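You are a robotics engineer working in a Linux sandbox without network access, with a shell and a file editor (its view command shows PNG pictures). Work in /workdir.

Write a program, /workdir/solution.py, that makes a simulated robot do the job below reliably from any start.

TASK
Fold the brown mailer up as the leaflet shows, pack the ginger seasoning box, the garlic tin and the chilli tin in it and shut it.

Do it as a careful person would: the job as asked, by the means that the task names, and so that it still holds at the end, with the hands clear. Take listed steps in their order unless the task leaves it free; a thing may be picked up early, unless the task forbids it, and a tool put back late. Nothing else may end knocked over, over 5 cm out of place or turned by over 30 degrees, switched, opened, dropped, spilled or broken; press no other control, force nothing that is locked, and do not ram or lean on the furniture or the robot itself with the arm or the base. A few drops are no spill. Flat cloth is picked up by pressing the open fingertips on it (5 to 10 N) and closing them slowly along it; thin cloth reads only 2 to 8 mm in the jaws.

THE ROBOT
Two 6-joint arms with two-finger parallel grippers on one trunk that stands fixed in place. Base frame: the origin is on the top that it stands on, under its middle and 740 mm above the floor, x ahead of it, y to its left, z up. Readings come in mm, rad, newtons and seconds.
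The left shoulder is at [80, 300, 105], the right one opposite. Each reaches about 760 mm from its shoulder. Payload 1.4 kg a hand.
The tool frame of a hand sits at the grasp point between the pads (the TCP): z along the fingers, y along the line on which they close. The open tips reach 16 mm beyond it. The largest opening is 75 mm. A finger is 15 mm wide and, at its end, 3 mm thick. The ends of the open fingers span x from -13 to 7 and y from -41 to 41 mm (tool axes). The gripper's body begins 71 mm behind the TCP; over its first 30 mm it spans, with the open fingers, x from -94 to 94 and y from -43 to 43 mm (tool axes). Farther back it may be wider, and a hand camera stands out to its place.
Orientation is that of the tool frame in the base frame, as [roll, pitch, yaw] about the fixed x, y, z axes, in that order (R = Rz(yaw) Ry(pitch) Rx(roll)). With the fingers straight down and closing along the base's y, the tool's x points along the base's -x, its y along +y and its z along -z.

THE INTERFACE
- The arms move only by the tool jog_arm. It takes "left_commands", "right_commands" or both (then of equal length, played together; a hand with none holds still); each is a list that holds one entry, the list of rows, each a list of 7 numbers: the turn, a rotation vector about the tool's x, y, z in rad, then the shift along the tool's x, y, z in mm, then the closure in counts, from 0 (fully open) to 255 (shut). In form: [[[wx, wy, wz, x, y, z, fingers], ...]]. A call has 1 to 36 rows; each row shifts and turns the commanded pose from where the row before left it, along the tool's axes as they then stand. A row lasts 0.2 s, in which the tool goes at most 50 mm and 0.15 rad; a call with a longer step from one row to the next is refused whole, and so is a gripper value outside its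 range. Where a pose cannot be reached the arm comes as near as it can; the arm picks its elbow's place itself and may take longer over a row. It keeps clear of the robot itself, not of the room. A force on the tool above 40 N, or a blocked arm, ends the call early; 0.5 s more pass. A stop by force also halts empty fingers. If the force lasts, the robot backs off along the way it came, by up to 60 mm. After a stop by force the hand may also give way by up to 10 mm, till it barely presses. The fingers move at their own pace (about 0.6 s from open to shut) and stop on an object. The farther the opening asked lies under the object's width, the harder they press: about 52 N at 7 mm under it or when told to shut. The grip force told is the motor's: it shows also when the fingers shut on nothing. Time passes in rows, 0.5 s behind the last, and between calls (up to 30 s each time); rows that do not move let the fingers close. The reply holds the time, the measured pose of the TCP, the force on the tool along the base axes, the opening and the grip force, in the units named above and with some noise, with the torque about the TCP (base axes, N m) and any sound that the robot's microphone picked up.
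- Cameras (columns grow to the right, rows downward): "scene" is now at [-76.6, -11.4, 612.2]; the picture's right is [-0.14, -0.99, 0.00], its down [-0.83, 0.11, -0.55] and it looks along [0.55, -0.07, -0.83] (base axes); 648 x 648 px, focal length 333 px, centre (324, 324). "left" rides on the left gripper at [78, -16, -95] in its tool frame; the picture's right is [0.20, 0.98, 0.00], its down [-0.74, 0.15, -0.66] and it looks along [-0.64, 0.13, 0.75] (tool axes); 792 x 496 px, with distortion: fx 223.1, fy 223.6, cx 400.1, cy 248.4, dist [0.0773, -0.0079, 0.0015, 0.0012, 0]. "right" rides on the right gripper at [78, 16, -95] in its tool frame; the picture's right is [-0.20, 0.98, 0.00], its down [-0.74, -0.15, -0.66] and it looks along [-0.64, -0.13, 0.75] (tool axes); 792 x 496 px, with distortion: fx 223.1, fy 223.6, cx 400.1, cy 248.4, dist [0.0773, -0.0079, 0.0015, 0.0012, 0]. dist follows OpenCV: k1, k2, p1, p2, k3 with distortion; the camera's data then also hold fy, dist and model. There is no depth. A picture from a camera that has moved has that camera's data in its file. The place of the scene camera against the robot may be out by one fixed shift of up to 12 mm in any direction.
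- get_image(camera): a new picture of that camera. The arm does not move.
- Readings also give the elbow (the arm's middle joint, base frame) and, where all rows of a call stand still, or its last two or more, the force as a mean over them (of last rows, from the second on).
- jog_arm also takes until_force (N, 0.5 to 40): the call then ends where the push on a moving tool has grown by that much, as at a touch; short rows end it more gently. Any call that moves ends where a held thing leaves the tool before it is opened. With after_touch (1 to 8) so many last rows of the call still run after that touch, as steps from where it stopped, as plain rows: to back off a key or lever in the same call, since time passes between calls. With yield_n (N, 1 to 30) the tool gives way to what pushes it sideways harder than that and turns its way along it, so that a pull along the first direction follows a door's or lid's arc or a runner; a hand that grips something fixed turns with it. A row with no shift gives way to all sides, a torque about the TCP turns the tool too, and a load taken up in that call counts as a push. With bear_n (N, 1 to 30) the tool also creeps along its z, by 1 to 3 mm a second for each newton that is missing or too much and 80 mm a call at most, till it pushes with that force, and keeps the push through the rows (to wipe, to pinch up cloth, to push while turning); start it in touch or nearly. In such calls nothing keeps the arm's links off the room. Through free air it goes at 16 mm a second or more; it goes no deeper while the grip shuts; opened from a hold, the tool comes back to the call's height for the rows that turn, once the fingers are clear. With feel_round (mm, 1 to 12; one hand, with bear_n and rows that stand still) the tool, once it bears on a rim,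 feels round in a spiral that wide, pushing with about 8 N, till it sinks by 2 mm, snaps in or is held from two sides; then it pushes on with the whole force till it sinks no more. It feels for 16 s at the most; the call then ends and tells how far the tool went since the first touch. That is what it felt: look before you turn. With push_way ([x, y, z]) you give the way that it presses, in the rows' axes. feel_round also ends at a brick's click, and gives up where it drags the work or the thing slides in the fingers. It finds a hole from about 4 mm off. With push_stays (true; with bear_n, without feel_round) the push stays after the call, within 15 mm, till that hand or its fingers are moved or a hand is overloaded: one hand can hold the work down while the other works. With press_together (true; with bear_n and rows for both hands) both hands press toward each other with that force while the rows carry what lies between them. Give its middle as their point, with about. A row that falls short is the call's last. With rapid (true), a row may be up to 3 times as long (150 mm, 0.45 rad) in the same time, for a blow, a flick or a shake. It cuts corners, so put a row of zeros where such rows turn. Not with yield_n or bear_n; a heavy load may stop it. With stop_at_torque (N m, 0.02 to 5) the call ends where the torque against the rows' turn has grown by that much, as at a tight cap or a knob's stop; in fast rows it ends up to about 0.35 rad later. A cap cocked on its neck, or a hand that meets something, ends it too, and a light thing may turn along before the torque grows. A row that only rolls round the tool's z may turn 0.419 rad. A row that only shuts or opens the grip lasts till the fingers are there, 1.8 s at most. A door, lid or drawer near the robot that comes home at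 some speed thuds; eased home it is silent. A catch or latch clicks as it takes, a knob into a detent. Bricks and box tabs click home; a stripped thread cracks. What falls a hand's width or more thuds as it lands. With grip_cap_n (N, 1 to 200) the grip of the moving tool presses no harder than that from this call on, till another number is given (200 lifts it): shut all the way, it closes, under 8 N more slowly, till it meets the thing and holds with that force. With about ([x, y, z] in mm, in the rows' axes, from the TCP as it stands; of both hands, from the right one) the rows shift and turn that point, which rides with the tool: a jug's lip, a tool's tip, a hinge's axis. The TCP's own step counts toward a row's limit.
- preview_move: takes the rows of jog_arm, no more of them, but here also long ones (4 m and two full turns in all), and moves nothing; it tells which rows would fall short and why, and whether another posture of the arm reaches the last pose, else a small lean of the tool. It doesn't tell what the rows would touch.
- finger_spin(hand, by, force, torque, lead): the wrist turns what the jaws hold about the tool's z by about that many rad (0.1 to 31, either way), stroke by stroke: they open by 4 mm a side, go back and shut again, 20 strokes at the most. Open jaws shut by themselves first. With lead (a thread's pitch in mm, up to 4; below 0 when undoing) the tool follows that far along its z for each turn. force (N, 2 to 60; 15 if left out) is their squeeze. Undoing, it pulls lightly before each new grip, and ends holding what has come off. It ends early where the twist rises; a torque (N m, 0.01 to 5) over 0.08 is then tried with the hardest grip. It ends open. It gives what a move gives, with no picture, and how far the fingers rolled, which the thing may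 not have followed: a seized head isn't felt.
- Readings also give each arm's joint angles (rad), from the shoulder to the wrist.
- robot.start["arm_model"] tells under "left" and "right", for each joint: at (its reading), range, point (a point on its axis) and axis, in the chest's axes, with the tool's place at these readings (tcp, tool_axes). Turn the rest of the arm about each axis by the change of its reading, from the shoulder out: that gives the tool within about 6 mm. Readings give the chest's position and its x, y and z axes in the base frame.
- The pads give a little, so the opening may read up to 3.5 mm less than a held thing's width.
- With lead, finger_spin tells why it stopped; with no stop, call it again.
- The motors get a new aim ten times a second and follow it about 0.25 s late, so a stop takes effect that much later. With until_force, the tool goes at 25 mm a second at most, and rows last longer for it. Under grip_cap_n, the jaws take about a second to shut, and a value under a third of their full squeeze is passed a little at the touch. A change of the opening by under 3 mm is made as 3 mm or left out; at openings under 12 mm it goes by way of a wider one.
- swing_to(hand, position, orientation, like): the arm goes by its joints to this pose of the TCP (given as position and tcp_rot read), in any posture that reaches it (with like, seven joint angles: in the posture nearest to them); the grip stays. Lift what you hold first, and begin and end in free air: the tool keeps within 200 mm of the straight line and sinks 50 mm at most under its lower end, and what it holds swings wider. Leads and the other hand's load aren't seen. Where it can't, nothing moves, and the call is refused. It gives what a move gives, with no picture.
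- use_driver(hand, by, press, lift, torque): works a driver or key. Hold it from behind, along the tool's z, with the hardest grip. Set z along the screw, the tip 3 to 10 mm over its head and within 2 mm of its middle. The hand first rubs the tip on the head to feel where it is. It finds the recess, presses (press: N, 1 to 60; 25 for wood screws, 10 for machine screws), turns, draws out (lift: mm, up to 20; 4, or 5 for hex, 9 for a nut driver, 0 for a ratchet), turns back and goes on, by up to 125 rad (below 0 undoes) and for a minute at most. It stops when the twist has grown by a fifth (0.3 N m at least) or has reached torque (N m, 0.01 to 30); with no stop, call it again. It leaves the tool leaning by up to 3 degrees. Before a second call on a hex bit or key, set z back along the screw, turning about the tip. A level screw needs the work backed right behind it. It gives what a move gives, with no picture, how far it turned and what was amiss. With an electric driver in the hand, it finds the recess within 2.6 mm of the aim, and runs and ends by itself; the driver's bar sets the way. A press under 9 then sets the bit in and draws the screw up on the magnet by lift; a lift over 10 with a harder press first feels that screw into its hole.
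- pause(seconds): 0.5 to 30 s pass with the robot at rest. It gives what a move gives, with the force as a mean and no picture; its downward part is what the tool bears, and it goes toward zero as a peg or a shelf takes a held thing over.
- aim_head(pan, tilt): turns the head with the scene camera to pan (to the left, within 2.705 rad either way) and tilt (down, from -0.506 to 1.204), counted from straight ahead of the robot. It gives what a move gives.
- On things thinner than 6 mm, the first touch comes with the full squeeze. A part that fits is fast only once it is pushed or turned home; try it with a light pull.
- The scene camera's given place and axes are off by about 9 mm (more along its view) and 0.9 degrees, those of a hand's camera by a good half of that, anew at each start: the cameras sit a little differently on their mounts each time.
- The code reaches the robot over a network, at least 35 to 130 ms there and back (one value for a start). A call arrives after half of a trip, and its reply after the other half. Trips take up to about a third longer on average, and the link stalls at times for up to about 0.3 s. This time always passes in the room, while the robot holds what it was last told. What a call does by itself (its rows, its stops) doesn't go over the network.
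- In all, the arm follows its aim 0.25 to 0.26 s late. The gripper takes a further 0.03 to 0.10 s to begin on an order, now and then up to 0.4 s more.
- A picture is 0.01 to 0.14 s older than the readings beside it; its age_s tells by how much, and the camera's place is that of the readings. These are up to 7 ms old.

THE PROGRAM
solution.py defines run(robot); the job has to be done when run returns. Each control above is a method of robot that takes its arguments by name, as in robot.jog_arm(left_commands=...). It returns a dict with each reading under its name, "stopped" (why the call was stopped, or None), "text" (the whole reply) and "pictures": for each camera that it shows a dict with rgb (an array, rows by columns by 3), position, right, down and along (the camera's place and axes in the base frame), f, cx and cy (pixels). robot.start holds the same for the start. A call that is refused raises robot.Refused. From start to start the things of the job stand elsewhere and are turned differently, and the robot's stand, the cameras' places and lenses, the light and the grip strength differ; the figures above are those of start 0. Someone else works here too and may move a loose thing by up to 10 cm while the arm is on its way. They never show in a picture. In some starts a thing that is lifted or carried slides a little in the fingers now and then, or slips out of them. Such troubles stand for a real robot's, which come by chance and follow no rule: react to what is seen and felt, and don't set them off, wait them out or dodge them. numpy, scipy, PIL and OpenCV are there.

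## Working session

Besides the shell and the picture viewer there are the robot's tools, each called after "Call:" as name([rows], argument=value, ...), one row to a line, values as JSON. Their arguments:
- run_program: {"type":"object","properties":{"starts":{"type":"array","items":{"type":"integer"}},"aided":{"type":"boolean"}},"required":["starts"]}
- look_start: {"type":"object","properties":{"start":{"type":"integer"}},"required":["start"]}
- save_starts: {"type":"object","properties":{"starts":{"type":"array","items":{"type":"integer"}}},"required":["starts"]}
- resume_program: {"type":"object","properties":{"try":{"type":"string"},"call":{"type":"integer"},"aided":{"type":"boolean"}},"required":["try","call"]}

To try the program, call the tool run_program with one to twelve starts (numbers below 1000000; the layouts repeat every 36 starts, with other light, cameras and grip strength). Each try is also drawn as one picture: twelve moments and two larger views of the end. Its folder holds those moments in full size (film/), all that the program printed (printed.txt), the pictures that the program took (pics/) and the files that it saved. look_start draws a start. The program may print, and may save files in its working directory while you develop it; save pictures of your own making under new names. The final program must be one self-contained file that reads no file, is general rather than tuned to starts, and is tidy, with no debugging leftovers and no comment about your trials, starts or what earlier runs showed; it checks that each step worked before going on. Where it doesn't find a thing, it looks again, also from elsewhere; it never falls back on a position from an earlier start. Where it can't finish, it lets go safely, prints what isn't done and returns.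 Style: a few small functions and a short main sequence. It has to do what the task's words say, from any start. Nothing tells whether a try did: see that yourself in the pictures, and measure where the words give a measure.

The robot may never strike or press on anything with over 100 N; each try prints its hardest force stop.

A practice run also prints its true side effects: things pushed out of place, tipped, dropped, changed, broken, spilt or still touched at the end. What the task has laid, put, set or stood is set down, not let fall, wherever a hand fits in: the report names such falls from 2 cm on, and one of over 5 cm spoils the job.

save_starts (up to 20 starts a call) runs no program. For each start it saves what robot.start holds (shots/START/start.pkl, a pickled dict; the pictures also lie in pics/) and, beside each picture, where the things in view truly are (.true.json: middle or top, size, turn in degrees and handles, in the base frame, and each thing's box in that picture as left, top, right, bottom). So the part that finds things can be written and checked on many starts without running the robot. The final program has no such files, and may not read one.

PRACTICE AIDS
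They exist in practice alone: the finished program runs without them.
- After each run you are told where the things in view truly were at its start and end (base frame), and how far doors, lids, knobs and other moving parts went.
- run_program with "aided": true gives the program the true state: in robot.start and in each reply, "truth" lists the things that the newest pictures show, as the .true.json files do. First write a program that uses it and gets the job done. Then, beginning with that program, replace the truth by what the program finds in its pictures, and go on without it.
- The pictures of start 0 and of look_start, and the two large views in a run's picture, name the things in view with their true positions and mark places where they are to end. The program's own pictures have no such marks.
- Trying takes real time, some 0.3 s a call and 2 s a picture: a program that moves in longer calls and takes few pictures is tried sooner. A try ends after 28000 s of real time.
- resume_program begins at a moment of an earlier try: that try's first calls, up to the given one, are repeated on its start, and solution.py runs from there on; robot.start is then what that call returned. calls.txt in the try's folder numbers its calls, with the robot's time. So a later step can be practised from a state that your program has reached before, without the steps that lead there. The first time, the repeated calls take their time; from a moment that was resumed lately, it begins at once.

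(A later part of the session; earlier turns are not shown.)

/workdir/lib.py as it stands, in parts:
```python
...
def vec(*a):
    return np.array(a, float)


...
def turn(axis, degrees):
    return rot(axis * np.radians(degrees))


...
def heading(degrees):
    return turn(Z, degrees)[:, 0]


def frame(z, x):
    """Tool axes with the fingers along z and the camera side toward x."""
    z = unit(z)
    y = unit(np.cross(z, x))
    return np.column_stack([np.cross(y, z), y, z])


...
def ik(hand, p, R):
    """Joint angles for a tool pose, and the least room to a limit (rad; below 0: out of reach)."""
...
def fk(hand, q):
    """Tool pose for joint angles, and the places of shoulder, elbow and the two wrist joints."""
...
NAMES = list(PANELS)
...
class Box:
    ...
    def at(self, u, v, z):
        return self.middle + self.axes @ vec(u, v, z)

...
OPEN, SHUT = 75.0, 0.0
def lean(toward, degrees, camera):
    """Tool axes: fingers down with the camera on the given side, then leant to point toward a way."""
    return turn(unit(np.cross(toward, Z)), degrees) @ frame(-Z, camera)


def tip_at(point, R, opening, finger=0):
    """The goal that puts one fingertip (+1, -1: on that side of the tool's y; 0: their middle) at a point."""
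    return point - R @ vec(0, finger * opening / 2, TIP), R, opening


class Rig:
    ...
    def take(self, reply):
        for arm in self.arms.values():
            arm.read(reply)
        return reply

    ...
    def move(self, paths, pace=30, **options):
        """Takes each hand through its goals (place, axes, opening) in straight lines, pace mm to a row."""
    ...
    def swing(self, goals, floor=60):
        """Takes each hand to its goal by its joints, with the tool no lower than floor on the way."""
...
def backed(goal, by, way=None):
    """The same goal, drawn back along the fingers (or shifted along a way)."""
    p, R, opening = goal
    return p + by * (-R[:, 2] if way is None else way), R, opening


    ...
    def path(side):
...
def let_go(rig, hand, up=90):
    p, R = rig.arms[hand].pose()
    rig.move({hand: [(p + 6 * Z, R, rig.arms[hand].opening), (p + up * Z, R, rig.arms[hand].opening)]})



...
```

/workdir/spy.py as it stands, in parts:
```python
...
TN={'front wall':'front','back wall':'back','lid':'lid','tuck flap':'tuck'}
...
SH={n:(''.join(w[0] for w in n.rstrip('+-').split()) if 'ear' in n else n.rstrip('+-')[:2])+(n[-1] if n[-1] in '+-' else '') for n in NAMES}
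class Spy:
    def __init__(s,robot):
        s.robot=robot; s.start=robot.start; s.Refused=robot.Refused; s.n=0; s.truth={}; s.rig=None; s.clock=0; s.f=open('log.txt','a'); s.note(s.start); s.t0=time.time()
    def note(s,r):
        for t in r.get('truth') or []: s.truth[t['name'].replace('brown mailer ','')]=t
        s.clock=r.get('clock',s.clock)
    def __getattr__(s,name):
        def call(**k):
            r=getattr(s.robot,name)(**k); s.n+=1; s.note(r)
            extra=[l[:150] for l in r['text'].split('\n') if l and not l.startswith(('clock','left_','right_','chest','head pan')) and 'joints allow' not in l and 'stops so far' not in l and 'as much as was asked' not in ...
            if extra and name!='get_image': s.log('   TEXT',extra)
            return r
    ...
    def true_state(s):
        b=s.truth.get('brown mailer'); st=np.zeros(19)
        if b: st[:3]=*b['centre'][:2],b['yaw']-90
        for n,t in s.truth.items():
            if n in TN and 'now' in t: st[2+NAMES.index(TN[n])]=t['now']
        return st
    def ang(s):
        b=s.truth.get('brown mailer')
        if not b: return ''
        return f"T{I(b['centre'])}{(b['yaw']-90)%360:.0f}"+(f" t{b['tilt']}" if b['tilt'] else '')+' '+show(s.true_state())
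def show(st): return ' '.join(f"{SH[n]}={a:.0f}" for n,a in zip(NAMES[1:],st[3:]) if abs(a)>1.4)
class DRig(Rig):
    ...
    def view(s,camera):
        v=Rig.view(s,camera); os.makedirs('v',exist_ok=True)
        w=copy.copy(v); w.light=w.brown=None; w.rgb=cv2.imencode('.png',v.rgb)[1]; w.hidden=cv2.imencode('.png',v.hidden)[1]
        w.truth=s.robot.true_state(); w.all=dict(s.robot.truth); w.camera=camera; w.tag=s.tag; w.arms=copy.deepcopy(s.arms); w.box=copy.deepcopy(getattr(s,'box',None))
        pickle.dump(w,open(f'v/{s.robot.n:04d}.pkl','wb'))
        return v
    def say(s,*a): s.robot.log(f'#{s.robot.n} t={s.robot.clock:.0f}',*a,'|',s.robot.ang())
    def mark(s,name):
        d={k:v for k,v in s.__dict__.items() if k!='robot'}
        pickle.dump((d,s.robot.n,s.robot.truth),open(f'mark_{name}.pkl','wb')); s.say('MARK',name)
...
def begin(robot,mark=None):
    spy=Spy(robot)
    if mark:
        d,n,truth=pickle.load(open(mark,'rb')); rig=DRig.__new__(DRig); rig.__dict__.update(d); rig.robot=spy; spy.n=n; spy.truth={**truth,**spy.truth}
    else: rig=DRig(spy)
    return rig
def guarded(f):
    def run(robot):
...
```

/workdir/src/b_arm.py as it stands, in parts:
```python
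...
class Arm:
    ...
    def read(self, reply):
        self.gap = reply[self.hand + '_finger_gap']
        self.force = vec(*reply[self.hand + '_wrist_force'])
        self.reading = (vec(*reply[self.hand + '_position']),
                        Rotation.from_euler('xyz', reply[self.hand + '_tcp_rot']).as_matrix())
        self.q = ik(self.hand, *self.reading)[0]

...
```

Call:
run_program(starts=[20,23], aided=true)

```text
start 20: the program ran to its end; ended at 282 s after 134 calls; force stops 0; side effects: kit box front is still touched; picture: runs/018_start20/film.png
truly, at the start (base frame, mm): brown mailer middle [246.0, 115.0, 2.0], turned 105.0 degrees; ginger seasoning box middle [297.0, 403.0, 17.0], turned 33.0 degrees; brown mailer inside top [243.0, 114.0, 3.0], turned 105.0 degrees; garlic tin middle [248.0, 478.0, 17.0], turned 33.0 degrees; chilli tin middle [199.0, 553.0, 17.0], turned 33.0 degrees; brown mailer right front ear middle [300.0, 253.0, 2.0], turned to -0.0 degrees (shut 90.0, open 0.0); brown mailer front wall middle [331.0, 137.0, 2.0], turned to 0.0 degrees (shut 90.0, open 0.0); brown mailer right outer wall middle [213.0, 241.0, 2.0], turned to -0.0 degrees (shut 90.0, open 0.0); brown mailer right wall top middle [204.0, 274.0, 2.0], turned to 0.0 degrees (shut 90.0, open 0.0); brown mailer right inner wall middle [196.0, 307.0, 2.0], turned to 0.0 degrees (shut 90.0, open 0.0); white prep board middle [248.0, 478.0, 4.0], turned 33.0 degrees; brown mailer left inner wall middle [297.0, -78.0, 2.0], turned to 0.0 degrees (shut 90.0, open 0.0); brown mailer left wall top middle [288.0, -44.0, 2.0], turned to 0.0 degrees (shut 90.0, open 0.0); brown mailer left front ear middle [361.0, 21.0, 2.0], turned to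 -0.0 degrees (shut 90.0, open 0.0); brown mailer right back ear middle [132.0, 209.0, 2.0], turned to 0.0 degrees (shut 90.0, open 0.0); brown mailer left outer wall middle [280.0, -11.0, 2.0], turned to -0.0 degrees (shut 90.0, open 0.0)
truly, at the end (base frame, mm): brown mailer middle [335.0, -10.0, 16.0], turned -89.0 degrees; ginger seasoning box middle [300.0, 404.0, 17.0], turned 34.0 degrees; brown mailer inside top [339.0, -10.0, 16.0], turned -89.0 degrees; garlic tin middle [250.0, 479.0, 17.0], turned 34.0 degrees; chilli tin middle [200.0, 554.0, 17.0], turned 34.0 degrees; brown mailer left front ear middle [274.0, 109.0, 60.0], turned to -1.3 degrees (shut 90.0, open 0.0); brown mailer front wall middle [275.0, -11.0, 61.0], turned to 65.2 degrees (shut 90.0, open 0.0); brown mailer right front ear middle [277.0, -131.0, 60.0], turned to -0.0 degrees (shut 90.0, open 0.0); brown mailer left outer wall middle [334.0, 120.0, 16.0], turned to 0.3 degrees (shut 90.0, open 0.0); brown mailer left wall top middle [333.0, 155.0, 16.0], turned to -0.0 degrees (shut 90.0, open 0.0); brown mailer right outer wall middle [337.0, -140.0, 15.0], turned to 0.5 degrees (shut 90.0, open 0.0); brown mailer left inner wall middle [333.0, 189.0, 17.0], turned to -0.0 degrees (shut 90.0, open 0.0); brown mailer right wall top middle [337.0, -175.0, 16.0], turned to 0.1 degrees (shut 90.0, open 0.0); brown mailer left back ear middle [414.0, 111.0, -14.0], turned to 1.3 degrees (shut 90.0, open 0.0); brown mailer back wall middle [417.0, -9.0, -16.0], turned to -16.6 degrees (shut 90.0, open 0.0); brown mailer right inner wall middle [338.0, -209.0, 16.0], turned to -0.1 degrees (shut 90.0, open 0.0)
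truly, parts that move: brown mailer right front ear turns from 90 (shut) to 0 (open) degrees: -0 at the start, -0 to -0 on the way, -0 at the end; brown mailer front wall turns from 90 (shut) to 0 (open) degrees: 0 at the start, 0 to 125.8 on the way, 65.2 at the end; brown mailer right outer wall turns from 90 (shut) to 0 (open) degrees: -0 at the start, -0.1 to 0.8 on the way, 0.5 at the end; brown mailer right wall top turns from 90 (shut) to 0 (open) degrees: 0 at the start, -0.2 to 0.2 on the way, 0.1 at the end; brown mailer right inner wall turns from 90 (shut) to 0 (open) degrees: 0 at the start, -0.1 to 0 on the way, -0.1 at the end; brown mailer left inner wall turns from 90 (shut) to 0 (open) degrees: 0 at the start, -0.1 to 0 on the way, -0 at the end; brown mailer left wall top turns from 90 (shut) to 0 (open) degrees: 0 at the start, -0.1 to 0 on the way, -0 at the end; brown mailer left front ear turns from 90 (shut) to 0 (open) degrees: -0 at the start, -1.4 to -0 on the way, -1.3 at the end

start 23: the program ran to its end; ended at 300 s after 140 calls; force stops 0; side effects: none; picture: runs/018_start23/film.png
truly, at the start (base frame, mm): brown mailer middle [229.0, 201.0, 2.0], turned 77.0 degrees; ginger seasoning box middle [222.0, 558.0, 17.0], turned 84.0 degrees; brown mailer inside top [225.0, 202.0, 3.0], turned 77.0 degrees; garlic tin middle [133.0, 567.0, 17.0], turned 84.0 degrees; chilli tin middle [43.0, 577.0, 17.0], turned 84.0 degrees; brown mailer right front ear middle [340.0, 298.0, 2.0], turned to -0.0 degrees (shut 90.0, open 0.0); brown mailer front wall middle [314.0, 181.0, 2.0], turned to -0.0 degrees (shut 90.0, open 0.0); brown mailer right outer wall middle [258.0, 327.0, 2.0], turned to -0.0 degrees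 (shut 90.0, open 0.0); brown mailer right wall top middle [266.0, 361.0, 2.0], turned to 0.0 degrees (shut 90.0, open 0.0); brown mailer right inner wall middle [273.0, 395.0, 2.0], turned to 0.0 degrees (shut 90.0, open 0.0); brown mailer right back ear middle [171.0, 337.0, 2.0], turned to 0.0 degrees (shut 90.0, open 0.0); brown mailer left front ear middle [286.0, 64.0, 2.0], turned to -0.0 degrees (shut 90.0, open 0.0); brown mailer back wall middle [143.0, 220.0, 2.0], turned to -0.0 degrees (shut 90.0, open 0.0); brown mailer left outer wall middle [200.0, 74.0, 2.0], turned to -0.0 degrees (shut 90.0, open 0.0); brown mailer right lid wing middle [83.0, 347.0, 2.0], turned to 0.0 degrees (shut 90.0, open 0.0); brown mailer left wall top middle [192.0, 40.0, 2.0], turned to 0.0 degrees (shut 90.0, open 0.0)
truly, at the end (base frame, mm): brown mailer middle [283.0, -18.0, 16.0], turned -90.0 degrees; ginger seasoning box middle [222.0, 558.0, 17.0], turned 84.0 degrees; brown mailer inside top [287.0, -18.0, 17.0], turned -90.0 degrees; garlic tin middle [133.0, 567.0, 17.0], turned 84.0 degrees; chilli tin middle [43.0, 577.0, 17.0], turned 84.0 degrees; brown mailer front wall middle [222.0, -19.0, 62.0], turned to 62.2 degrees (shut 90.0, open 0.0); brown mailer left front ear middle [222.0, 101.0, 61.0], turned to 0.2 degrees (shut 90.0, open 0.0); brown mailer right front ear middle [222.0, -139.0, 60.0], turned to -0.0 degrees (shut 90.0, open 0.0); brown mailer left outer wall middle [282.0, 112.0, 17.0], turned to 0.2 degrees (shut 90.0, open 0.0); brown mailer left wall top middle [282.0, 147.0, 17.0], turned to 0.4 degrees (shut 90.0, open 0.0); brown mailer right outer wall middle [284.0, -148.0, 16.0], turned to 0.4 degrees (shut 90.0, open 0.0);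 brown mailer left inner wall middle [282.0, 181.0, 17.0], turned to 0.3 degrees (shut 90.0, open 0.0); brown mailer left back ear middle [362.0, 102.0, -15.0], turned to 1.1 degrees (shut 90.0, open 0.0); brown mailer back wall middle [364.0, -18.0, -16.0], turned to -18.1 degrees (shut 90.0, open 0.0); brown mailer right wall top middle [284.0, -183.0, 17.0], turned to -0.0 degrees (shut 90.0, open 0.0); brown mailer right inner wall middle [284.0, -217.0, 17.0], turned to -0.0 degrees (shut 90.0, open 0.0)
truly, parts that move: brown mailer right front ear turns from 90 (shut) to 0 (open) degrees: -0 at the start, -0 to -0 on the way, -0 at the end; brown mailer front wall turns from 90 (shut) to 0 (open) degrees: -0 at the start, -0 to 126.1 on the way, 62.2 at the end; brown mailer right outer wall turns from 90 (shut) to 0 (open) degrees: -0 at the start, -0.2 to 0.5 on the way, 0.4 at the end; brown mailer right wall top turns from 90 (shut) to 0 (open) degrees: 0 at the start, -0.1 to 0 on the way, -0 at the end; brown mailer right inner wall turns from 90 (shut) to 0 (open) degrees: 0 at the start, 0 to 0 on the way, -0 at the end; brown mailer right back ear turns from 90 (shut) to 0 (open) degrees: 0 at the start, 0 to 0.1 on the way, 0.1 at the end; brown mailer left front ear turns from 90 (shut) to 0 (open) degrees: -0 at the start, -0 to 0.3 on the way, 0.2 at the end; brown mailer back wall turns from 90 (shut) to 0 (open) degrees: -0 at the start, -39.4 to 1.7 on the way, -18.1 at the end
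```

```bash
cd /workdir && for s in 20 23; do cut -c1-170 runs/018_start$s/log.txt | grep -v "carry.*g[4-7][0-9] "; done
```

```text
#17 t=37 cal 0.62 [246.6 114.1  14.2] [-0.   0.4 -0.7  1.1 -0.2 -4.4  0.   0.  -0.3 -7.8  4.7  6.   0.3 -0.5  0.1] | T(246,115,2)15 
#28 t=61 look [250.1 115.6  13.6  21.5] 0.94 144 | T(250,117,2)14 fr=22
#39 t=78 look [257.7 117.9  12.9  36.8] 0.95 157 | T(256,119,2)14 fr=36
#40 lever L(330,182,71) e(-1,1,-1) F(-1,1,1) g61  | T(256,119,2)14 fr=36
#41 lever L(326,183,7) e(-4,2,1) F(0,1,1) g61  | T(256,119,2)14 fr=36
#42 lever L(332,179,4) e(2,-1,-2) F(-2,1,0) g61  | T(256,119,2)14 fr=36
#43 lever L(333,179,5) e(3,-1,-1) F(-2,0,-1) g61  | T(256,119,2)14 fr=36
#44 lever L(331,179,5) e(1,-2,-1) F(2,0,0) g61  | T(256,119,2)14 fr=36
#45 lever L(330,181,5) e(0,0,0) F(0,0,-2) g61  | T(256,119,2)14 fr=36
#46 lever L(328,182,-2) e(-2,1,4) F(3,-2,16) g61  | T(256,119,2)14 fr=36
#47 lever L(308,179,-1) e(-21,-1,5) F(-3,-6,16) g2  | T(262,121,2)15 fr=81
#48 lever L(304,175,4) e(2,1,8) F(-5,2,29) g10  | T(259,121,2)13 fr=125
#49 lever L(341,182,82) e(4,-1,-1) F(-3,1,-1) g75  | T(261,120,2)14 fr=64
#50 t=98 look [263.  118.7  13.1  65. ] 0.86 145 | T(261,120,2)14 fr=64
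#50 t=98 MARK levered | T(261,120,2)14 fr=64
#55 carry L(324,100,9) e(0,-2,-1) F(3,-2,0) g2  | T(261,120,2)14 fr=89
#57 carry L(229,55,15) e(0,-2,1) F(-1,0,0) g2  | T(256,1,5)143 t2 fr=88 ba=2
#59 t=119 look [259.2  -7.1 141.9  63. ] 0.97 154 | T(259,-1,2)143 fr=64
#65 carry L(238,52,12) e(3,2,2) F(-1,2,0) g2  | T(264,-3,2)143 fr=89
#66 carry L(204,30,18) e(4,0,1) F(0,2,0) g2  | T(262,3,6)180 t2 fr=86 ba=2
#68 t=140 look [265.7   0.9 178.9  64.4] 0.9 244 | T(266,4,2)180 fr=64
#93 t=201 cal 0.55 [267.    3.5 179.6] [-0.3  0.8 -0.6  0.9 -0.1 -4.3  0.1  1.3 -0.  -7.9  4.9  7.3  0.4 -0.4  0. ] [-0.1 -0.1 -0.6  0.   0.3  1.3 -0.1 -1.3  1.5  7.4 -0.
#93 t=201 MARK placed | T(266,5,2)179 fr=62
#94 press L(194,49,80) e(0,0,0) F(1,1,0) g47  | T(266,5,2)179 fr=62
#95 press L(193,53,11) e(-2,4,1) F(0,-1,0) g47  | T(266,5,2)179 fr=62
#96 press L(196,46,8) e(1,-3,-2) F(1,0,2) g47  | T(266,5,2)179 fr=62
#97 press L(196,45,9) e(1,-4,-1) F(0,1,-1) g47  | T(266,5,2)179 fr=62
#98 press L(195,49,9) e(0,0,-1) F(0,0,-1) g47  | T(266,5,2)179 fr=62
#99 press L(214,49,10) e(2,0,0) F(-1,0,0) g2  | T(270,6,2)180 fr=89
#100 press L(220,49,8) e(5,0,-1) F(-2,1,1) g2  | T(273,3,2)181 fr=126
#101 press L(269,49,28) e(0,0,-1) F(1,-1,0) g44  | T(329,6,16)180 t14 fr=67 ba=-2
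#102 press L(277,49,18) e(1,1,0) F(0,-1,0) g44  | T(328,6,11)180 t9 fr=67 ba=-2
#103 t=224 pressed (0,-1,0) (0,0,1) | T(328,6,11)180 t9 fr=67 ba=-2
#104 press L(243,47,92) e(3,-2,1) F(1,0,-1) g44  | T(320,7,21)184 t15 fr=61 ba=-2
#105 t=226 look [273.8  -7.8 188.5  61. ] 0.21 43 | T(317,7,3)184 t1 fr=61 ba=-2
#106 press L(312,301,290) e(1,1,1) F(0,0,-2) g75  | T(317,7,2)184 fr=61 ba=-2
#107 t=230 MARK front | T(317,7,2)184 fr=61 ba=-2
#108 hold L(285,55,86) e(0,1,-1) F(-2,0,1) g40  | T(317,7,2)184 fr=61
#109 hold L(280,59,12) e(-5,4,-2) F(-1,0,0) g40  | T(317,7,2)184 fr=60
#110 hold L(288,51,14) e(3,-3,1) F(0,1,2) g40  | T(317,7,2)184 fr=60
#111 hold L(288,51,14) e(3,-3,1) F(-1,0,-1) g40  | T(317,7,2)184 fr=60
#112 hold L(284,54,13) e(0,0,0) F(0,0,-2) g40  | T(317,7,2)184 fr=60
#113 hold L(285,45,2) e(1,-9,11) F(-2,9,24) g40  | T(321,-5,2)184 fr=60
#114 lid down R(465,-18,74) e(-1,2,1) F(-4,-2,0) g0  | T(321,-6,2)184 fr=60
#115 lid down R(461,-19,-12) e(-3,1,3) F(0,0,6) g0  | T(322,-7,3)184 t2 fr=60 ba=-14 li=-6 be-=2
#116 lid down R(458,-22,-30) e(1,-2,2) F(3,0,5) g0  | T(327,-10,4)183 t3 fr=60 ba=-30 li=-7 be-=2
#117 lid down R(459,-16,-44) e(12,4,3) F(5,2,3) g0  | T(328,-11,4)183 t3 fr=60 ba=-38 li=-7 be-=2
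#119 lid down R(467,-14,78) e(8,2,1) F(-2,-2,0) g0  | T(328,-11,3)183 t1 fr=60 ba=-17 li=-2
#120 t=252 lid after | T(328,-11,3)183 t1 fr=60 ba=-17 li=-2
#121 front back R(251,-71,111) e(0,0,-1) F(2,1,1) g0  | T(328,-12,3)183 t1 fr=60 ba=-17 li=-2
#122 front back R(192,-71,37) e(-1,-1,0) F(1,2,1) g0  | T(328,-12,3)183 t1 fr=52 ba=-17 li=-2
#123 t=259 F (1,2,1) | T(328,-12,3)183 t1 fr=52 ba=-17 li=-2
#124 front back R(252,-64,113) e(1,6,0) F(0,0,-1) g0  | T(328,-12,3)183 t1 fr=66 ba=-17 li=-2
#125 front back R(249,-69,115) e(-2,2,2) F(-1,-1,-1) g0  | T(328,-12,3)183 t1 fr=66 ba=-17 li=-2
#126 front back R(181,-71,24) e(-1,-1,1) F(2,2,0) g0  | T(328,-12,3)183 t1 fr=66 ba=-17 li=-2
#127 t=268 F (1,1,0) | T(328,-12,3)183 t1 fr=66 ba=-17 li=-2
#128 front back R(254,-67,113) e(3,4,0) F(0,1,-1) g0  | T(329,-13,3)183 t1 fr=67 ba=-17 li=-2
#129 front back R(250,-70,113) e(-1,0,0) F(0,0,0) g0  | T(329,-13,3)183 t1 fr=67 ba=-17 li=-2
#130 front back R(177,-72,9) e(-1,-1,0) F(0,0,1) g0  | T(329,-13,3)183 t1 fr=67 ba=-17 li=-2
#131 t=277 F (1,0,2) | T(329,-13,3)183 t1 fr=67 ba=-17 li=-2
#132 front back R(253,-66,113) e(2,4,0) F(0,0,0) g0  | T(329,-13,3)183 t1 fr=67 ba=-17 li=-2
#133 front back L(299,33,99) e(5,-4,3) F(0,-1,-1) g40  | T(336,-10,17)181 t17 fr=66 ba=-17 li=-2
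#134 t=281 MARK end | T(335,-10,16)181 t15 fr=65 ba=-17 li=-2
#17 t=38 cal 0.36 [229.1 199.4 -12.5] [-0.  -0.1 -0.5 -4.   2.5 -0.1  0.   0.  -0.  -1.5  1.3  1.6 -0.   0.2  0. ] | T(229,201,2)347 
#27 t=60 look [228.6 198.8 -12.6   0. ] 0.89 162 | T(226,201,2)347 
#37 t=79 look [229.  197.2 -12.7  16.3] 0.89 162 | T(227,199,2)347 fr=16
#38 lever L(306,133,72) e(-1,-1,1) F(0,1,1) g70  | T(227,199,2)347 fr=16
#39 lever L(305,133,5) e(-2,0,0) F(0,0,2) g70  | T(227,199,2)347 fr=15
#40 lever L(307,132,4) e(0,-1,-1) F(1,0,-1) g70  | T(227,199,2)347 fr=15
#41 lever L(307,133,5) e(1,0,-1) F(1,-1,-1) g70  | T(227,199,2)347 fr=15
#42 lever L(305,133,-2) e(-1,0,4) F(2,2,14) g70  | T(227,199,2)347 fr=15
#43 lever L(307,132,-1) e(0,-2,5) F(3,3,18) g54  | T(229,198,2)347 fr=17
#44 lever L(303,131,32) e(12,-6,17) F(-1,0,10) g40  | T(239,190,2)349 fr=77
#45 lever L(310,134,83) e(1,0,0) F(-1,0,-1) g74  | T(230,191,2)349 fr=36
#46 t=94 look [231.8 189.9 -10.3  37.3] 0.83 167 | T(230,191,2)349 fr=36
#47 lever L(307,130,72) e(0,-1,1) F(0,0,1) g61  | T(230,191,2)349 fr=36
#48 lever L(303,132,7) e(-4,2,1) F(0,0,0) g61  | T(228,192,2)349 fr=34
#49 lever L(310,129,4) e(2,-1,-2) F(-2,0,0) g61  | T(228,192,2)349 fr=34
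#50 lever L(311,129,5) e(3,-1,0) F(-1,-1,0) g61  | T(228,192,2)349 fr=34
#51 lever L(306,130,5) e(-1,-1,-1) F(1,0,0) g61  | T(228,192,2)349 fr=34
#52 lever L(304,130,-2) e(-3,0,4) F(4,4,20) g61  | T(228,192,2)349 fr=34
#53 lever L(284,131,-2) e(-22,1,4) F(0,3,19) g3  | T(235,189,2)349 fr=82
#54 lever L(283,130,6) e(5,-6,9) F(-5,3,23) g10  | T(233,187,3)349 t2 fr=125 ba=2
#55 lever L(319,127,82) e(4,-2,-1) F(-2,0,-1) g75  | T(233,189,2)350 fr=64
#56 t=112 look [235.9 187.8  -9.4  66.2] 0.86 164 | T(233,189,2)350 fr=64
#56 t=112 MARK levered | T(233,189,2)350 fr=64
#61 carry L(285,148,9) e(0,-1,-1) F(1,-1,0) g2  | T(233,190,2)350 fr=90
#63 carry L(183,52,14) e(-1,-2,0) F(1,-2,1) g2  | T(212,1,4)147 t2 fr=88 ba=2
#65 t=138 look [219.5  -6.4 147.2  64.4] 0.96 160 | T(216,-1,2)147 fr=64
#71 carry L(188,51,10) e(-2,3,0) F(-2,2,3) g2  | T(216,0,2)146 fr=91
#72 carry L(161,30,14) e(1,0,-1) F(-1,1,-1) g2  | T(216,5,3)179 t1 fr=87
#74 t=159 look [224.    3.  178.8  65. ] 0.89 241 | T(220,5,2)179 fr=64
#99 t=219 cal 0.54 [222.1   5.9 178.8] [ 0.1  0.1 -0.2 -4.4  2.6  0.1 -0.3  3.6 -0.3 -1.1  1.4  2.1  0.   0.2 -0.1] [-0.3  0.6 -0.5  4.7  0.1 -0.7  0.4 -3.6 -1.4  0.3  1.
#99 t=219 MARK placed | T(220,5,2)179 fr=64
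#100 press L(150,51,77) e(-1,-2,-3) F(-1,1,1) g47  | T(220,5,2)179 fr=64
#101 press L(146,56,9) e(-5,4,-1) F(0,1,2) g47  | T(220,5,2)179 fr=64
#102 press L(152,49,8) e(1,-3,-2) F(0,0,0) g47  | T(220,5,2)179 fr=64
#103 press L(153,48,9) e(3,-4,-1) F(0,0,-1) g47  | T(220,5,2)179 fr=64
#104 press L(152,53,10) e(1,0,0) F(0,-1,0) g47  | T(220,5,2)179 fr=64
#105 press L(167,54,9) e(-1,2,-1) F(-2,2,0) g2  | T(222,4,2)178 fr=90
#106 press L(172,54,8) e(1,2,-1) F(-2,2,1) g2  | T(224,4,2)179 fr=126
#107 press L(224,49,26) e(-1,-2,-2) F(2,-2,-1) g45  | T(282,1,16)178 t14 fr=67 ba=-2
#108 press L(232,51,1) e(-2,1,0) F(-2,1,9) g45  | T(283,1,2)178 fr=72 ba=-2
#109 t=243 pressed (-2,1,9) (-2,1,8) | T(283,1,2)178 fr=72 ba=-2
#110 press L(196,47,89) e(1,-4,-2) F(1,0,-1) g45  | T(274,2,24)183 t19 fr=61 ba=-2
#111 t=245 look [222.7  -8.5 180.5  60.8] 0.05 11 | T(274,3,15)182 t12 fr=61 ba=-2
#112 press L(311,300,291) e(0,0,2) F(-1,0,-2) g75  | T(272,3,2)182 fr=61 ba=-2
#113 t=249 MARK front | T(272,3,2)182 fr=61 ba=-2
#114 hold L(243,50,86) e(1,-2,-1) F(-1,1,2) g40  | T(272,3,2)182 fr=61
#115 hold L(238,54,11) e(-4,2,-3) F(0,0,1) g40  | T(272,3,2)182 fr=61
#116 hold L(245,49,13) e(3,-3,-1) F(1,-1,0) g40  | T(272,3,2)182 fr=61
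#117 hold L(245,49,14) e(3,-3,1) F(2,-2,0) g40  | T(272,3,2)182 fr=61
#118 hold L(242,52,14) e(0,1,0) F(1,-1,-1) g40  | T(272,3,2)182 fr=61
#119 hold L(244,39,0) e(2,-12,10) F(-1,8,22) g40  | T(276,-14,2)181 fr=61
#120 lid down R(412,-38,73) e(0,-1,0) F(-1,0,1) g0  | T(276,-15,2)181 fr=61
#121 lid down R(407,-38,-15) e(-3,0,0) F(0,-1,5) g0  | T(277,-16,2)181 t1 fr=61 ba=-14 li=-2
#122 lid down R(403,-37,-31) e(0,0,2) F(1,-2,4) g0  | T(278,-17,3)181 t1 fr=61 ba=-29 li=-2
#123 lid down R(400,-35,-43) e(7,2,3) F(3,0,2) g0  | T(279,-18,3)181 t1 fr=61 ba=-39 li=-2
#125 lid down R(407,-35,78) e(7,0,1) F(0,0,-1) g0  | T(279,-18,2)181 t1 fr=61 ba=-18 li=-2
#126 t=271 lid after | T(279,-18,2)181 t1 fr=61 ba=-18 li=-2
#127 front back R(193,-65,114) e(2,-1,1) F(1,1,1) g0  | T(279,-18,2)181 t1 fr=61 ba=-18 li=-2
#128 front back R(132,-66,35) e(-2,-2,-1) F(0,1,0) g0  | T(279,-19,2)181 t1 fr=61 ba=-18 li=-2
#129 t=278 F (1,1,0) | T(279,-19,2)181 t1 fr=61 ba=-18 li=-2
#130 front back R(193,-59,113) e(2,5,0) F(0,0,0) g0  | T(279,-19,2)181 t1 fr=62 ba=-18 li=-2
#131 front back R(191,-64,113) e(-1,0,0) F(0,0,-2) g0  | T(279,-19,2)181 t1 fr=62 ba=-18 li=-2
#132 front back R(123,-65,21) e(0,-1,-1) F(1,-1,1) g0  | T(279,-19,2)181 t1 fr=62 ba=-18 li=-2
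#133 t=286 F (1,0,1) | T(279,-19,2)181 t1 fr=62 ba=-18 li=-2
#134 front back R(195,-58,113) e(3,6,0) F(0,0,-1) g0  | T(279,-19,2)181 t1 fr=62 ba=-18 li=-2
#135 front back R(193,-62,113) e(1,2,0) F(-1,0,-1) g0  | T(279,-19,2)181 t1 fr=62 ba=-18 li=-2
#136 front back R(120,-66,8) e(1,-2,-1) F(0,0,1) g0  | T(279,-19,2)181 t1 fr=62 ba=-18 li=-2
#137 t=296 F (0,1,0) | T(279,-19,2)181 t1 fr=62 ba=-18 li=-2
#138 front back R(194,-57,112) e(2,6,-1) F(0,0,-1) g0  | T(279,-19,2)181 t1 fr=62 ba=-18 li=-2
#139 front back L(256,27,94) e(5,-3,0) F(0,-1,-1) g40  | T(283,-18,15)180 t14 fr=62 ba=-18 li=-2
#140 t=300 MARK end | T(283,-18,16)180 t15 fr=62 ba=-18 li=-2
```

View /workdir/runs/018_start23/film.png

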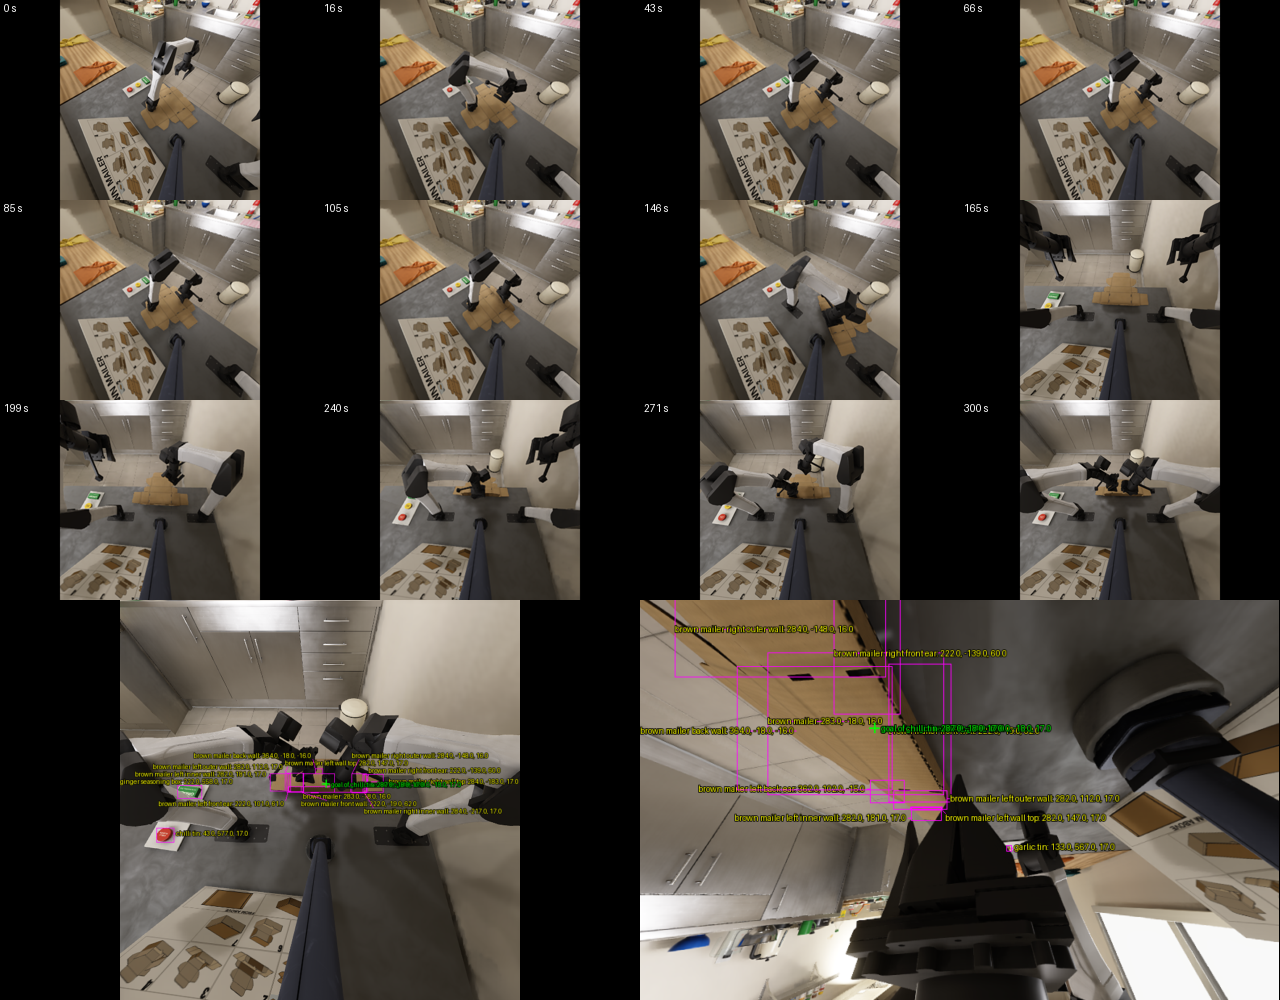

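```bash
cd /workdir
cat > /tmp/k.py <<'E'
import sys; sys.path.insert(0,'/workdir')
from lib import *
np.set_printoptions(precision=1,suppress=True)
def jac(h,q,pt):
    f=lambda q:(lambda p,R,_:p+R@pt)(*fk(h,q))
    return np.stack([(f(q+d*1e-5)-f(q))/1e-5 for d in np.eye(6)],1)
S=[('left',(285,45,2),lean(-Y,40,Y),(-2,9,24),(1,-9,11)),('left',(244,39,0),lean(-Y,40,Y),(-1,8,22),(2,-12,10)),
('left',(328,182,-2),frame(-Z,heading(104)),(3,-2,16),(-2,1,4)),('left',(304,130,-2),frame(-Z,heading(79)),(4,4,20),(-3,0,4)),('left',(237,48,12),frame(-Z,heading(50)),(3,-2,22),(8,-9,1))]
for K in ([80,80,80,10,10,10],[80,80,80,40,10,10],[200,200,200,10,10,10],[150,150,150,20,20,20],[200,200,200,20,10,10]):
    print(K)
    for h,t,R,F,e in S:
        q=ik(h,tip_at(vec(*t),R,0)[0],R)[0]
        print('  ',jac(h,q,vec(0,0,0))@(jac(h,q,vec(0,0,16)).T@vec(*F)/vec(*K)/1000),e)
E
python3 /tmp/k.py
```

```text
[80, 80, 80, 10, 10, 10]
   [ 26.  -24.4  48.9] (1, -9, 11)
   [ 26.9 -29.7  45.1] (2, -12, 10)
   [ 34.5 -11.4  27.3] (-2, 1, 4)
   [35.4 16.6 37.5] (-3, 0, 4)
   [ 38.8 -27.   43.7] (8, -9, 1)
[80, 80, 80, 40, 10, 10]
   [ 21.1 -20.7  46.7] (1, -9, 11)
   [ 19.4 -22.4  40.9] (2, -12, 10)
   [27.7 -7.4 28.3] (-2, 1, 4)
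   [40.5 12.  36.8] (-3, 0, 4)
   [ 35.1 -19.9  44.2] (8, -9, 1)
[200, 200, 200, 10, 10, 10]
   [  9.8 -16.8  23.2] (1, -9, 11)
   [ 13.2 -20.4  22.7] (2, -12, 10)
   [21.8 -3.6 11. ] (-2, 1, 4)
   [22.4 23.5 19.6] (-3, 0, 4)
   [ 29.5 -11.1  20. ] (8, -9, 1)
[150, 150, 150, 20, 20, 20]
   [ 13.9 -12.6  25.9] (1, -9, 11)
   [ 14.2 -15.4  23.8] (2, -12, 10)
   [17.9 -6.1 14.6] (-2, 1, 4)
   [18.4  7.9 19.7] (-3, 0, 4)
   [ 19.9 -14.4  23.2] (8, -9, 1)
[200, 200, 200, 20, 10, 10]
   [  6.5 -14.3  21.7] (1, -9, 11)
   [  8.2 -15.5  19.8] (2, -12, 10)
   [17.3 -1.  11.7] (-2, 1, 4)
   [25.8 20.4 19.1] (-3, 0, 4)
   [27.  -6.4 20.4] (8, -9, 1)
```

```bash
cd /workdir && nproc && free -g | head -2 && python3 -c "import mujoco;print(mujoco.__version__)" && python3 - <<'E'
s=open('spy.py').read()
s=s.replace("""        for t in r.get('truth') or []: s.truth[t['name'].replace('brown mailer ','')]=t
""","""        if r.get('truth') is not None:
            s.fresh={TN.get(t['name'].replace('brown mailer ','')) for t in r['truth']}
            for t in r['truth']: s.truth[t['name'].replace('brown mailer ','')]=t
""").replace("s.n=0; s.truth={};","s.n=0; s.truth={}; s.fresh=set(); s.raw=open('raw.pkl','ab');")
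s=s.replace("s.n+=1; s.note(r)\n","s.n+=1; s.note(r)\n            pickle.dump((s.n,name,k,{a:b for a,b in r.items() if a!='pictures'},{h:(a.told,a.aim) for h,a in s.rig.arms.items()} if s.rig else None),s.raw); s.raw.flush()\n")
s=s.replace("+' '+show(s.true_state())","+' '+show(s.true_state(),s.fresh)")
s=s.replace("""def show(st): return ' '.join(f"{SH[n]}={a:.0f}" for""","""def show(st,fresh=NAMES): return ' '.join(f"{SH[n]}{'=' if n in fresh else '?'}{a:.0f}" for""")
s=s.replace("    return rig\ndef guarded","    spy.rig=rig\n    return rig\ndef guarded")
open('spy.py','w').write(s)
E
cat > solution.py <<'E'
import sys; sys.path.insert(0,'/workdir')
from spy import *
@guarded
def run(robot):
    rig=begin(robot,'/workdir/runs/018_start20/mark_placed.pkl'); box=rig.box; rig.loud=True
    h,o='left','right'
    def rest(hand): r=rig.take(rig.robot.pause(seconds=0.6)); rig.say(hand,'F',np.array(r[hand+'_wrist_force']),np.array(r[hand+'_wrist_torque'])*10)
    rig.view('scene')
    def probe(hand,pt,R,offs):
        g=tip_at(pt+7*abs(R[2,0])*Z,R,SHUT); rig.loud=False
        rig.swing({hand:backed(g,80,Z)}); rig.move({hand:[backed(g,6,Z)]}); rig.loud=True
        for d in offs: rig.move({hand:[backed(g,1,vec(*d))]},6,hold=2)
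    rig.tag='probe'
    probe(o,vec(300,-280,0),frame(-Z,-X),[(0,0,-4),(0,0,-9),(12,0,-9),(-12,0,-9),(0,12,-9),(0,-12,-9),(0,0,6)]); let_go(rig,o)
    rig.tag='hold'
    probe(h,box.at(-30,-70,3),lean(-Y,40,Y),[(0,3,-4),(0,6,-8),(0,10,-13)])
    R=lean(Y,15,-Y); hinge=box.at(56.5,50,1.5)
    # angle a of the front wall; side +1 = outer face
    arc=lambda a,side,r=48: tip_at(hinge+turn(Y,a)@vec(-r,0,-side*5),R,SHUT)
    def push(a0,a1,side):
        rig.tag=f'to {a1}'; rig.loud=False
        rig.swing({o:backed(arc(a0,side),75,Z)}); rig.move({o:[arc(a0,side)]}); rig.loud=True
        mid=(a0+2*a1)/3
        for b0,b1 in((a0,mid),(mid,a1)): rig.move({o:[arc(a,side) for a in np.linspace(b0,b1,5)[1:]]},14,hold=2)
        rig.tag='back'; rig.move({o:[arc(a,side) for a in np.linspace(a1,a0,6)[1:]]+[backed(arc(a0,side),75,Z)]},30)
    push(45,160,1); push(55,182,1); rig.view('scene'); rig.view(h)
    push(120,55,-1); push(120,25,-1); push(110,0,-1); rig.view('scene')
    a=rig.robot.true_state()[3]
    if a>38: push(a-20,100,1)
    rig.mark('end')
E
python3 tools/dry.py 20; tail -3 /tmp/dry_start20/log.txt
```

```text
2
               total        used        free      shared  buff/cache   available
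Mem:               3           0           3           0           0           3
3.10.0
dry time 73
#135 to 0 R(96,-34,20) e(-55,11,9) F(-1,0,0) g0  | T(246,115,2)15 
#136 back R(225,-37,54) e(4,8,-70) F(-1,0,0) g0  | T(246,115,2)15 
#137 t=73 MARK end | T(246,115,2)15 
```

Call:
resume_program(try="018_start20", call=93, aided=true)

```text
start 20: the program ran to its end; ended at 282 s after 49 calls; force stops 0; side effects: kit box is still touched; picture: runs/019_start20/film.png
truly, at the start (base frame, mm): brown mailer middle [246.0, 115.0, 2.0], turned 105.0 degrees; ginger seasoning box middle [297.0, 403.0, 17.0], turned 33.0 degrees; brown mailer inside top [243.0, 114.0, 3.0], turned 105.0 degrees; garlic tin middle [248.0, 478.0, 17.0], turned 33.0 degrees; chilli tin middle [199.0, 553.0, 17.0], turned 33.0 degrees; brown mailer right front ear middle [300.0, 253.0, 2.0], turned to -0.0 degrees (shut 90.0, open 0.0); brown mailer front wall middle [331.0, 137.0, 2.0], turned to 0.0 degrees (shut 90.0, open 0.0); brown mailer right outer wall middle [213.0, 241.0, 2.0], turned to -0.0 degrees (shut 90.0, open 0.0); brown mailer right wall top middle [204.0, 274.0, 2.0], turned to 0.0 degrees (shut 90.0, open 0.0); brown mailer right inner wall middle [196.0, 307.0, 2.0], turned to 0.0 degrees (shut 90.0, open 0.0); white prep board middle [248.0, 478.0, 4.0], turned 33.0 degrees; brown mailer left inner wall middle [297.0, -78.0, 2.0], turned to 0.0 degrees (shut 90.0, open 0.0); brown mailer left wall top middle [288.0, -44.0, 2.0], turned to 0.0 degrees (shut 90.0, open 0.0); brown mailer left front ear middle [361.0, 21.0, 2.0], turned to -0.0 degrees (shut 90.0, open 0.0); brown mailer right back ear middle [132.0, 209.0, 2.0], turned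 to 0.0 degrees (shut 90.0, open 0.0); brown mailer left outer wall middle [280.0, -11.0, 2.0], turned to -0.0 degrees (shut 90.0, open 0.0)
truly, at the end (base frame, mm): brown mailer middle [291.0, -6.0, 2.0], turned -78.0 degrees; ginger seasoning box middle [300.0, 404.0, 17.0], turned 34.0 degrees; brown mailer inside top [295.0, -5.0, 3.0], turned -78.0 degrees; garlic tin middle [250.0, 479.0, 17.0], turned 34.0 degrees; brown mailer left outer wall middle [264.0, 121.0, 2.0], turned to 0.1 degrees (shut 90.0, open 0.0); brown mailer left back ear middle [351.0, 129.0, 2.0], turned to 0.7 degrees (shut 90.0, open 0.0); brown mailer left wall top middle [257.0, 155.0, 2.0], turned to -0.1 degrees (shut 90.0, open 0.0); brown mailer left front ear middle [201.0, 97.0, 30.0], turned to -0.1 degrees (shut 90.0, open 0.0); brown mailer back wall middle [377.0, 12.0, 2.0], turned to 0.0 degrees (shut 90.0, open 0.0); brown mailer front wall middle [225.0, -20.0, 31.0], turned to 70.0 degrees (shut 90.0, open 0.0); brown mailer left inner wall middle [250.0, 189.0, 2.0], turned to -0.1 degrees (shut 90.0, open 0.0); brown mailer left lid wing middle [439.0, 138.0, 1.0], turned to 0.5 degrees (shut 90.0, open 0.0); brown mailer right front ear middle [251.0, -137.0, 30.0], turned to -0.1 degrees (shut 90.0, open 0.0); brown mailer lid middle [462.0, 30.0, 1.0], turned to -0.6 degrees (shut 90.0, open 0.0); brown mailer right outer wall middle [318.0, -133.0, 2.0], turned to 0.0 degrees (shut 90.0, open 0.0); brown mailer right back ear middle [401.0, -105.0, 2.0], turned to 0.5 degrees (shut 90.0, open 0.0)
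truly, parts that move: brown mailer right front ear turns from 90 (shut) to 0 (open) degrees: -0 at the start, -0.1 to -0 on the way, -0.1 at the end; brown mailer front wall turns from 90 (shut) to 0 (open) degrees: 0 at the start, 0 to 133.9 on the way, 70 at the end; brown mailer right outer wall turns from 90 (shut) to 0 (open) degrees: -0 at the start, -0 to 0.8 on the way, 0 at the end; brown mailer right wall top turns from 90 (shut) to 0 (open) degrees: 0 at the start, -0.2 to 0.2 on the way, 0.1 at the end; brown mailer right inner wall turns from 90 (shut) to 0 (open) degrees: 0 at the start, -0.1 to 0 on the way, -0.1 at the end; brown mailer left inner wall turns from 90 (shut) to 0 (open) degrees: 0 at the start, -0.1 to 0 on the way, -0.1 at the end; brown mailer left wall top turns from 90 (shut) to 0 (open) degrees: 0 at the start, -0.1 to 0 on the way, -0.1 at the end; brown mailer left front ear turns from 90 (shut) to 0 (open) degrees: -0 at the start, -0.1 to -0 on the way, -0.1 at the end
```

```bash
cd /workdir && cut -c1-170 runs/019_start20/log.txt; python3 tools/v.py -c 120 120 528 400 -k 1.5 19_20:94 
```

```text
#97 probe R(298,-278,-3) e(-2,2,1) F(3,-1,12) g0  | T(266,5,2)179 fr=62
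#98 probe R(297,-279,-4) e(-3,1,5) F(2,-1,23) g0  | T(266,5,2)179 fr=62
#99 probe R(298,-279,-3) e(-13,1,6) F(-2,0,16) g0  | T(266,5,2)179 fr=62
#100 probe R(295,-279,-4) e(6,1,5) F(3,-1,22) g0  | T(266,5,2)179 fr=62
#101 probe R(298,-277,-3) e(-2,-8,6) F(1,-5,20) g0  | T(266,5,2)179 fr=62
#102 probe R(298,-281,-3) e(-2,10,6) F(1,2,19) g0  | T(266,5,2)179 fr=62
#103 probe R(300,-276,5) e(0,4,-1) F(1,-1,-1) g0  | T(266,5,2)179 fr=62
#104 probe R(305,-274,94) e(4,1,-2) F(0,-1,0) g0  | T(266,5,2)179 fr=62
#107 hold L(296,76,6) e(-2,0,2) F(-1,3,8) g0  | T(266,5,2)179 fr=62
#108 hold L(295,76,5) e(-2,-3,5) F(-2,4,12) g0  | T(266,5,2)179 fr=62
#109 hold L(296,76,4) e(-2,-6,9) F(-2,8,21) g0  | T(266,4,2)179 fr=62
#112 to 160 R(224,-48,45) e(-7,-2,0) F(-5,-2,2) g0  | T(269,2,2)181 fr=102
#113 to 160 R(240,-50,23) e(-12,-3,0) F(-3,0,6) g0  | T(273,0,2)183 fr=134
#114 back R(176,-41,107) e(3,4,0) F(0,0,0) g0  | T(277,-2,2)185 fr=70
#117 to 182 R(237,-46,36) e(-6,0,0) F(-4,-2,1) g0  | T(277,-2,2)185 fr=108
#118 to 182 R(236,-53,5) e(-21,-6,0) F(-5,-1,6) g0  | T(283,-4,2)188 fr=113
#119 back R(181,-41,113) e(3,5,0) F(0,0,0) g0  | T(290,-5,2)191 fr=70
#124 to 55 R(207,-44,49) e(3,2,0) F(1,1,0) g0  | T(290,-5,2)191 fr=52
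#125 to 55 R(188,-45,44) e(1,1,0) F(2,2,1) g0  | T(290,-5,2)191 fr=54
#126 back R(240,-39,115) e(1,6,-1) F(0,0,-2) g0  | T(290,-5,2)191 fr=70
#129 to 25 R(188,-45,44) e(0,1,-1) F(1,2,0) g0  | T(289,-6,2)191 fr=54
#130 to 25 R(169,-45,26) e(0,1,0) F(2,1,0) g0  | T(289,-6,2)191 fr=54
#131 back R(240,-40,116) e(2,6,0) F(-1,0,-2) g0  | T(290,-6,2)192 fr=70
#134 to 0 R(175,-46,34) e(0,1,0) F(0,2,0) g0  | T(290,-6,2)192 fr=54
#135 to 0 R(162,-45,6) e(0,1,-1) F(1,0,1) g0  | T(290,-6,2)192 fr=54
#136 back R(232,-40,119) e(1,6,-1) F(0,-1,-1) g0  | T(291,-6,2)192 fr=70
#140 to 100 R(200,-45,49) e(0,1,0) F(-1,-1,-1) g0  | T(291,-6,2)192 fr=70
#141 to 100 R(214,-46,49) e(1,1,0) F(-1,-2,-1) g0  | T(291,-6,2)192 fr=70
#142 back R(178,-41,110) e(2,5,0) F(0,1,0) g0  | T(291,-6,2)192 fr=70
#142 t=282 MARK end | T(291,-6,2)192 fr=70
```

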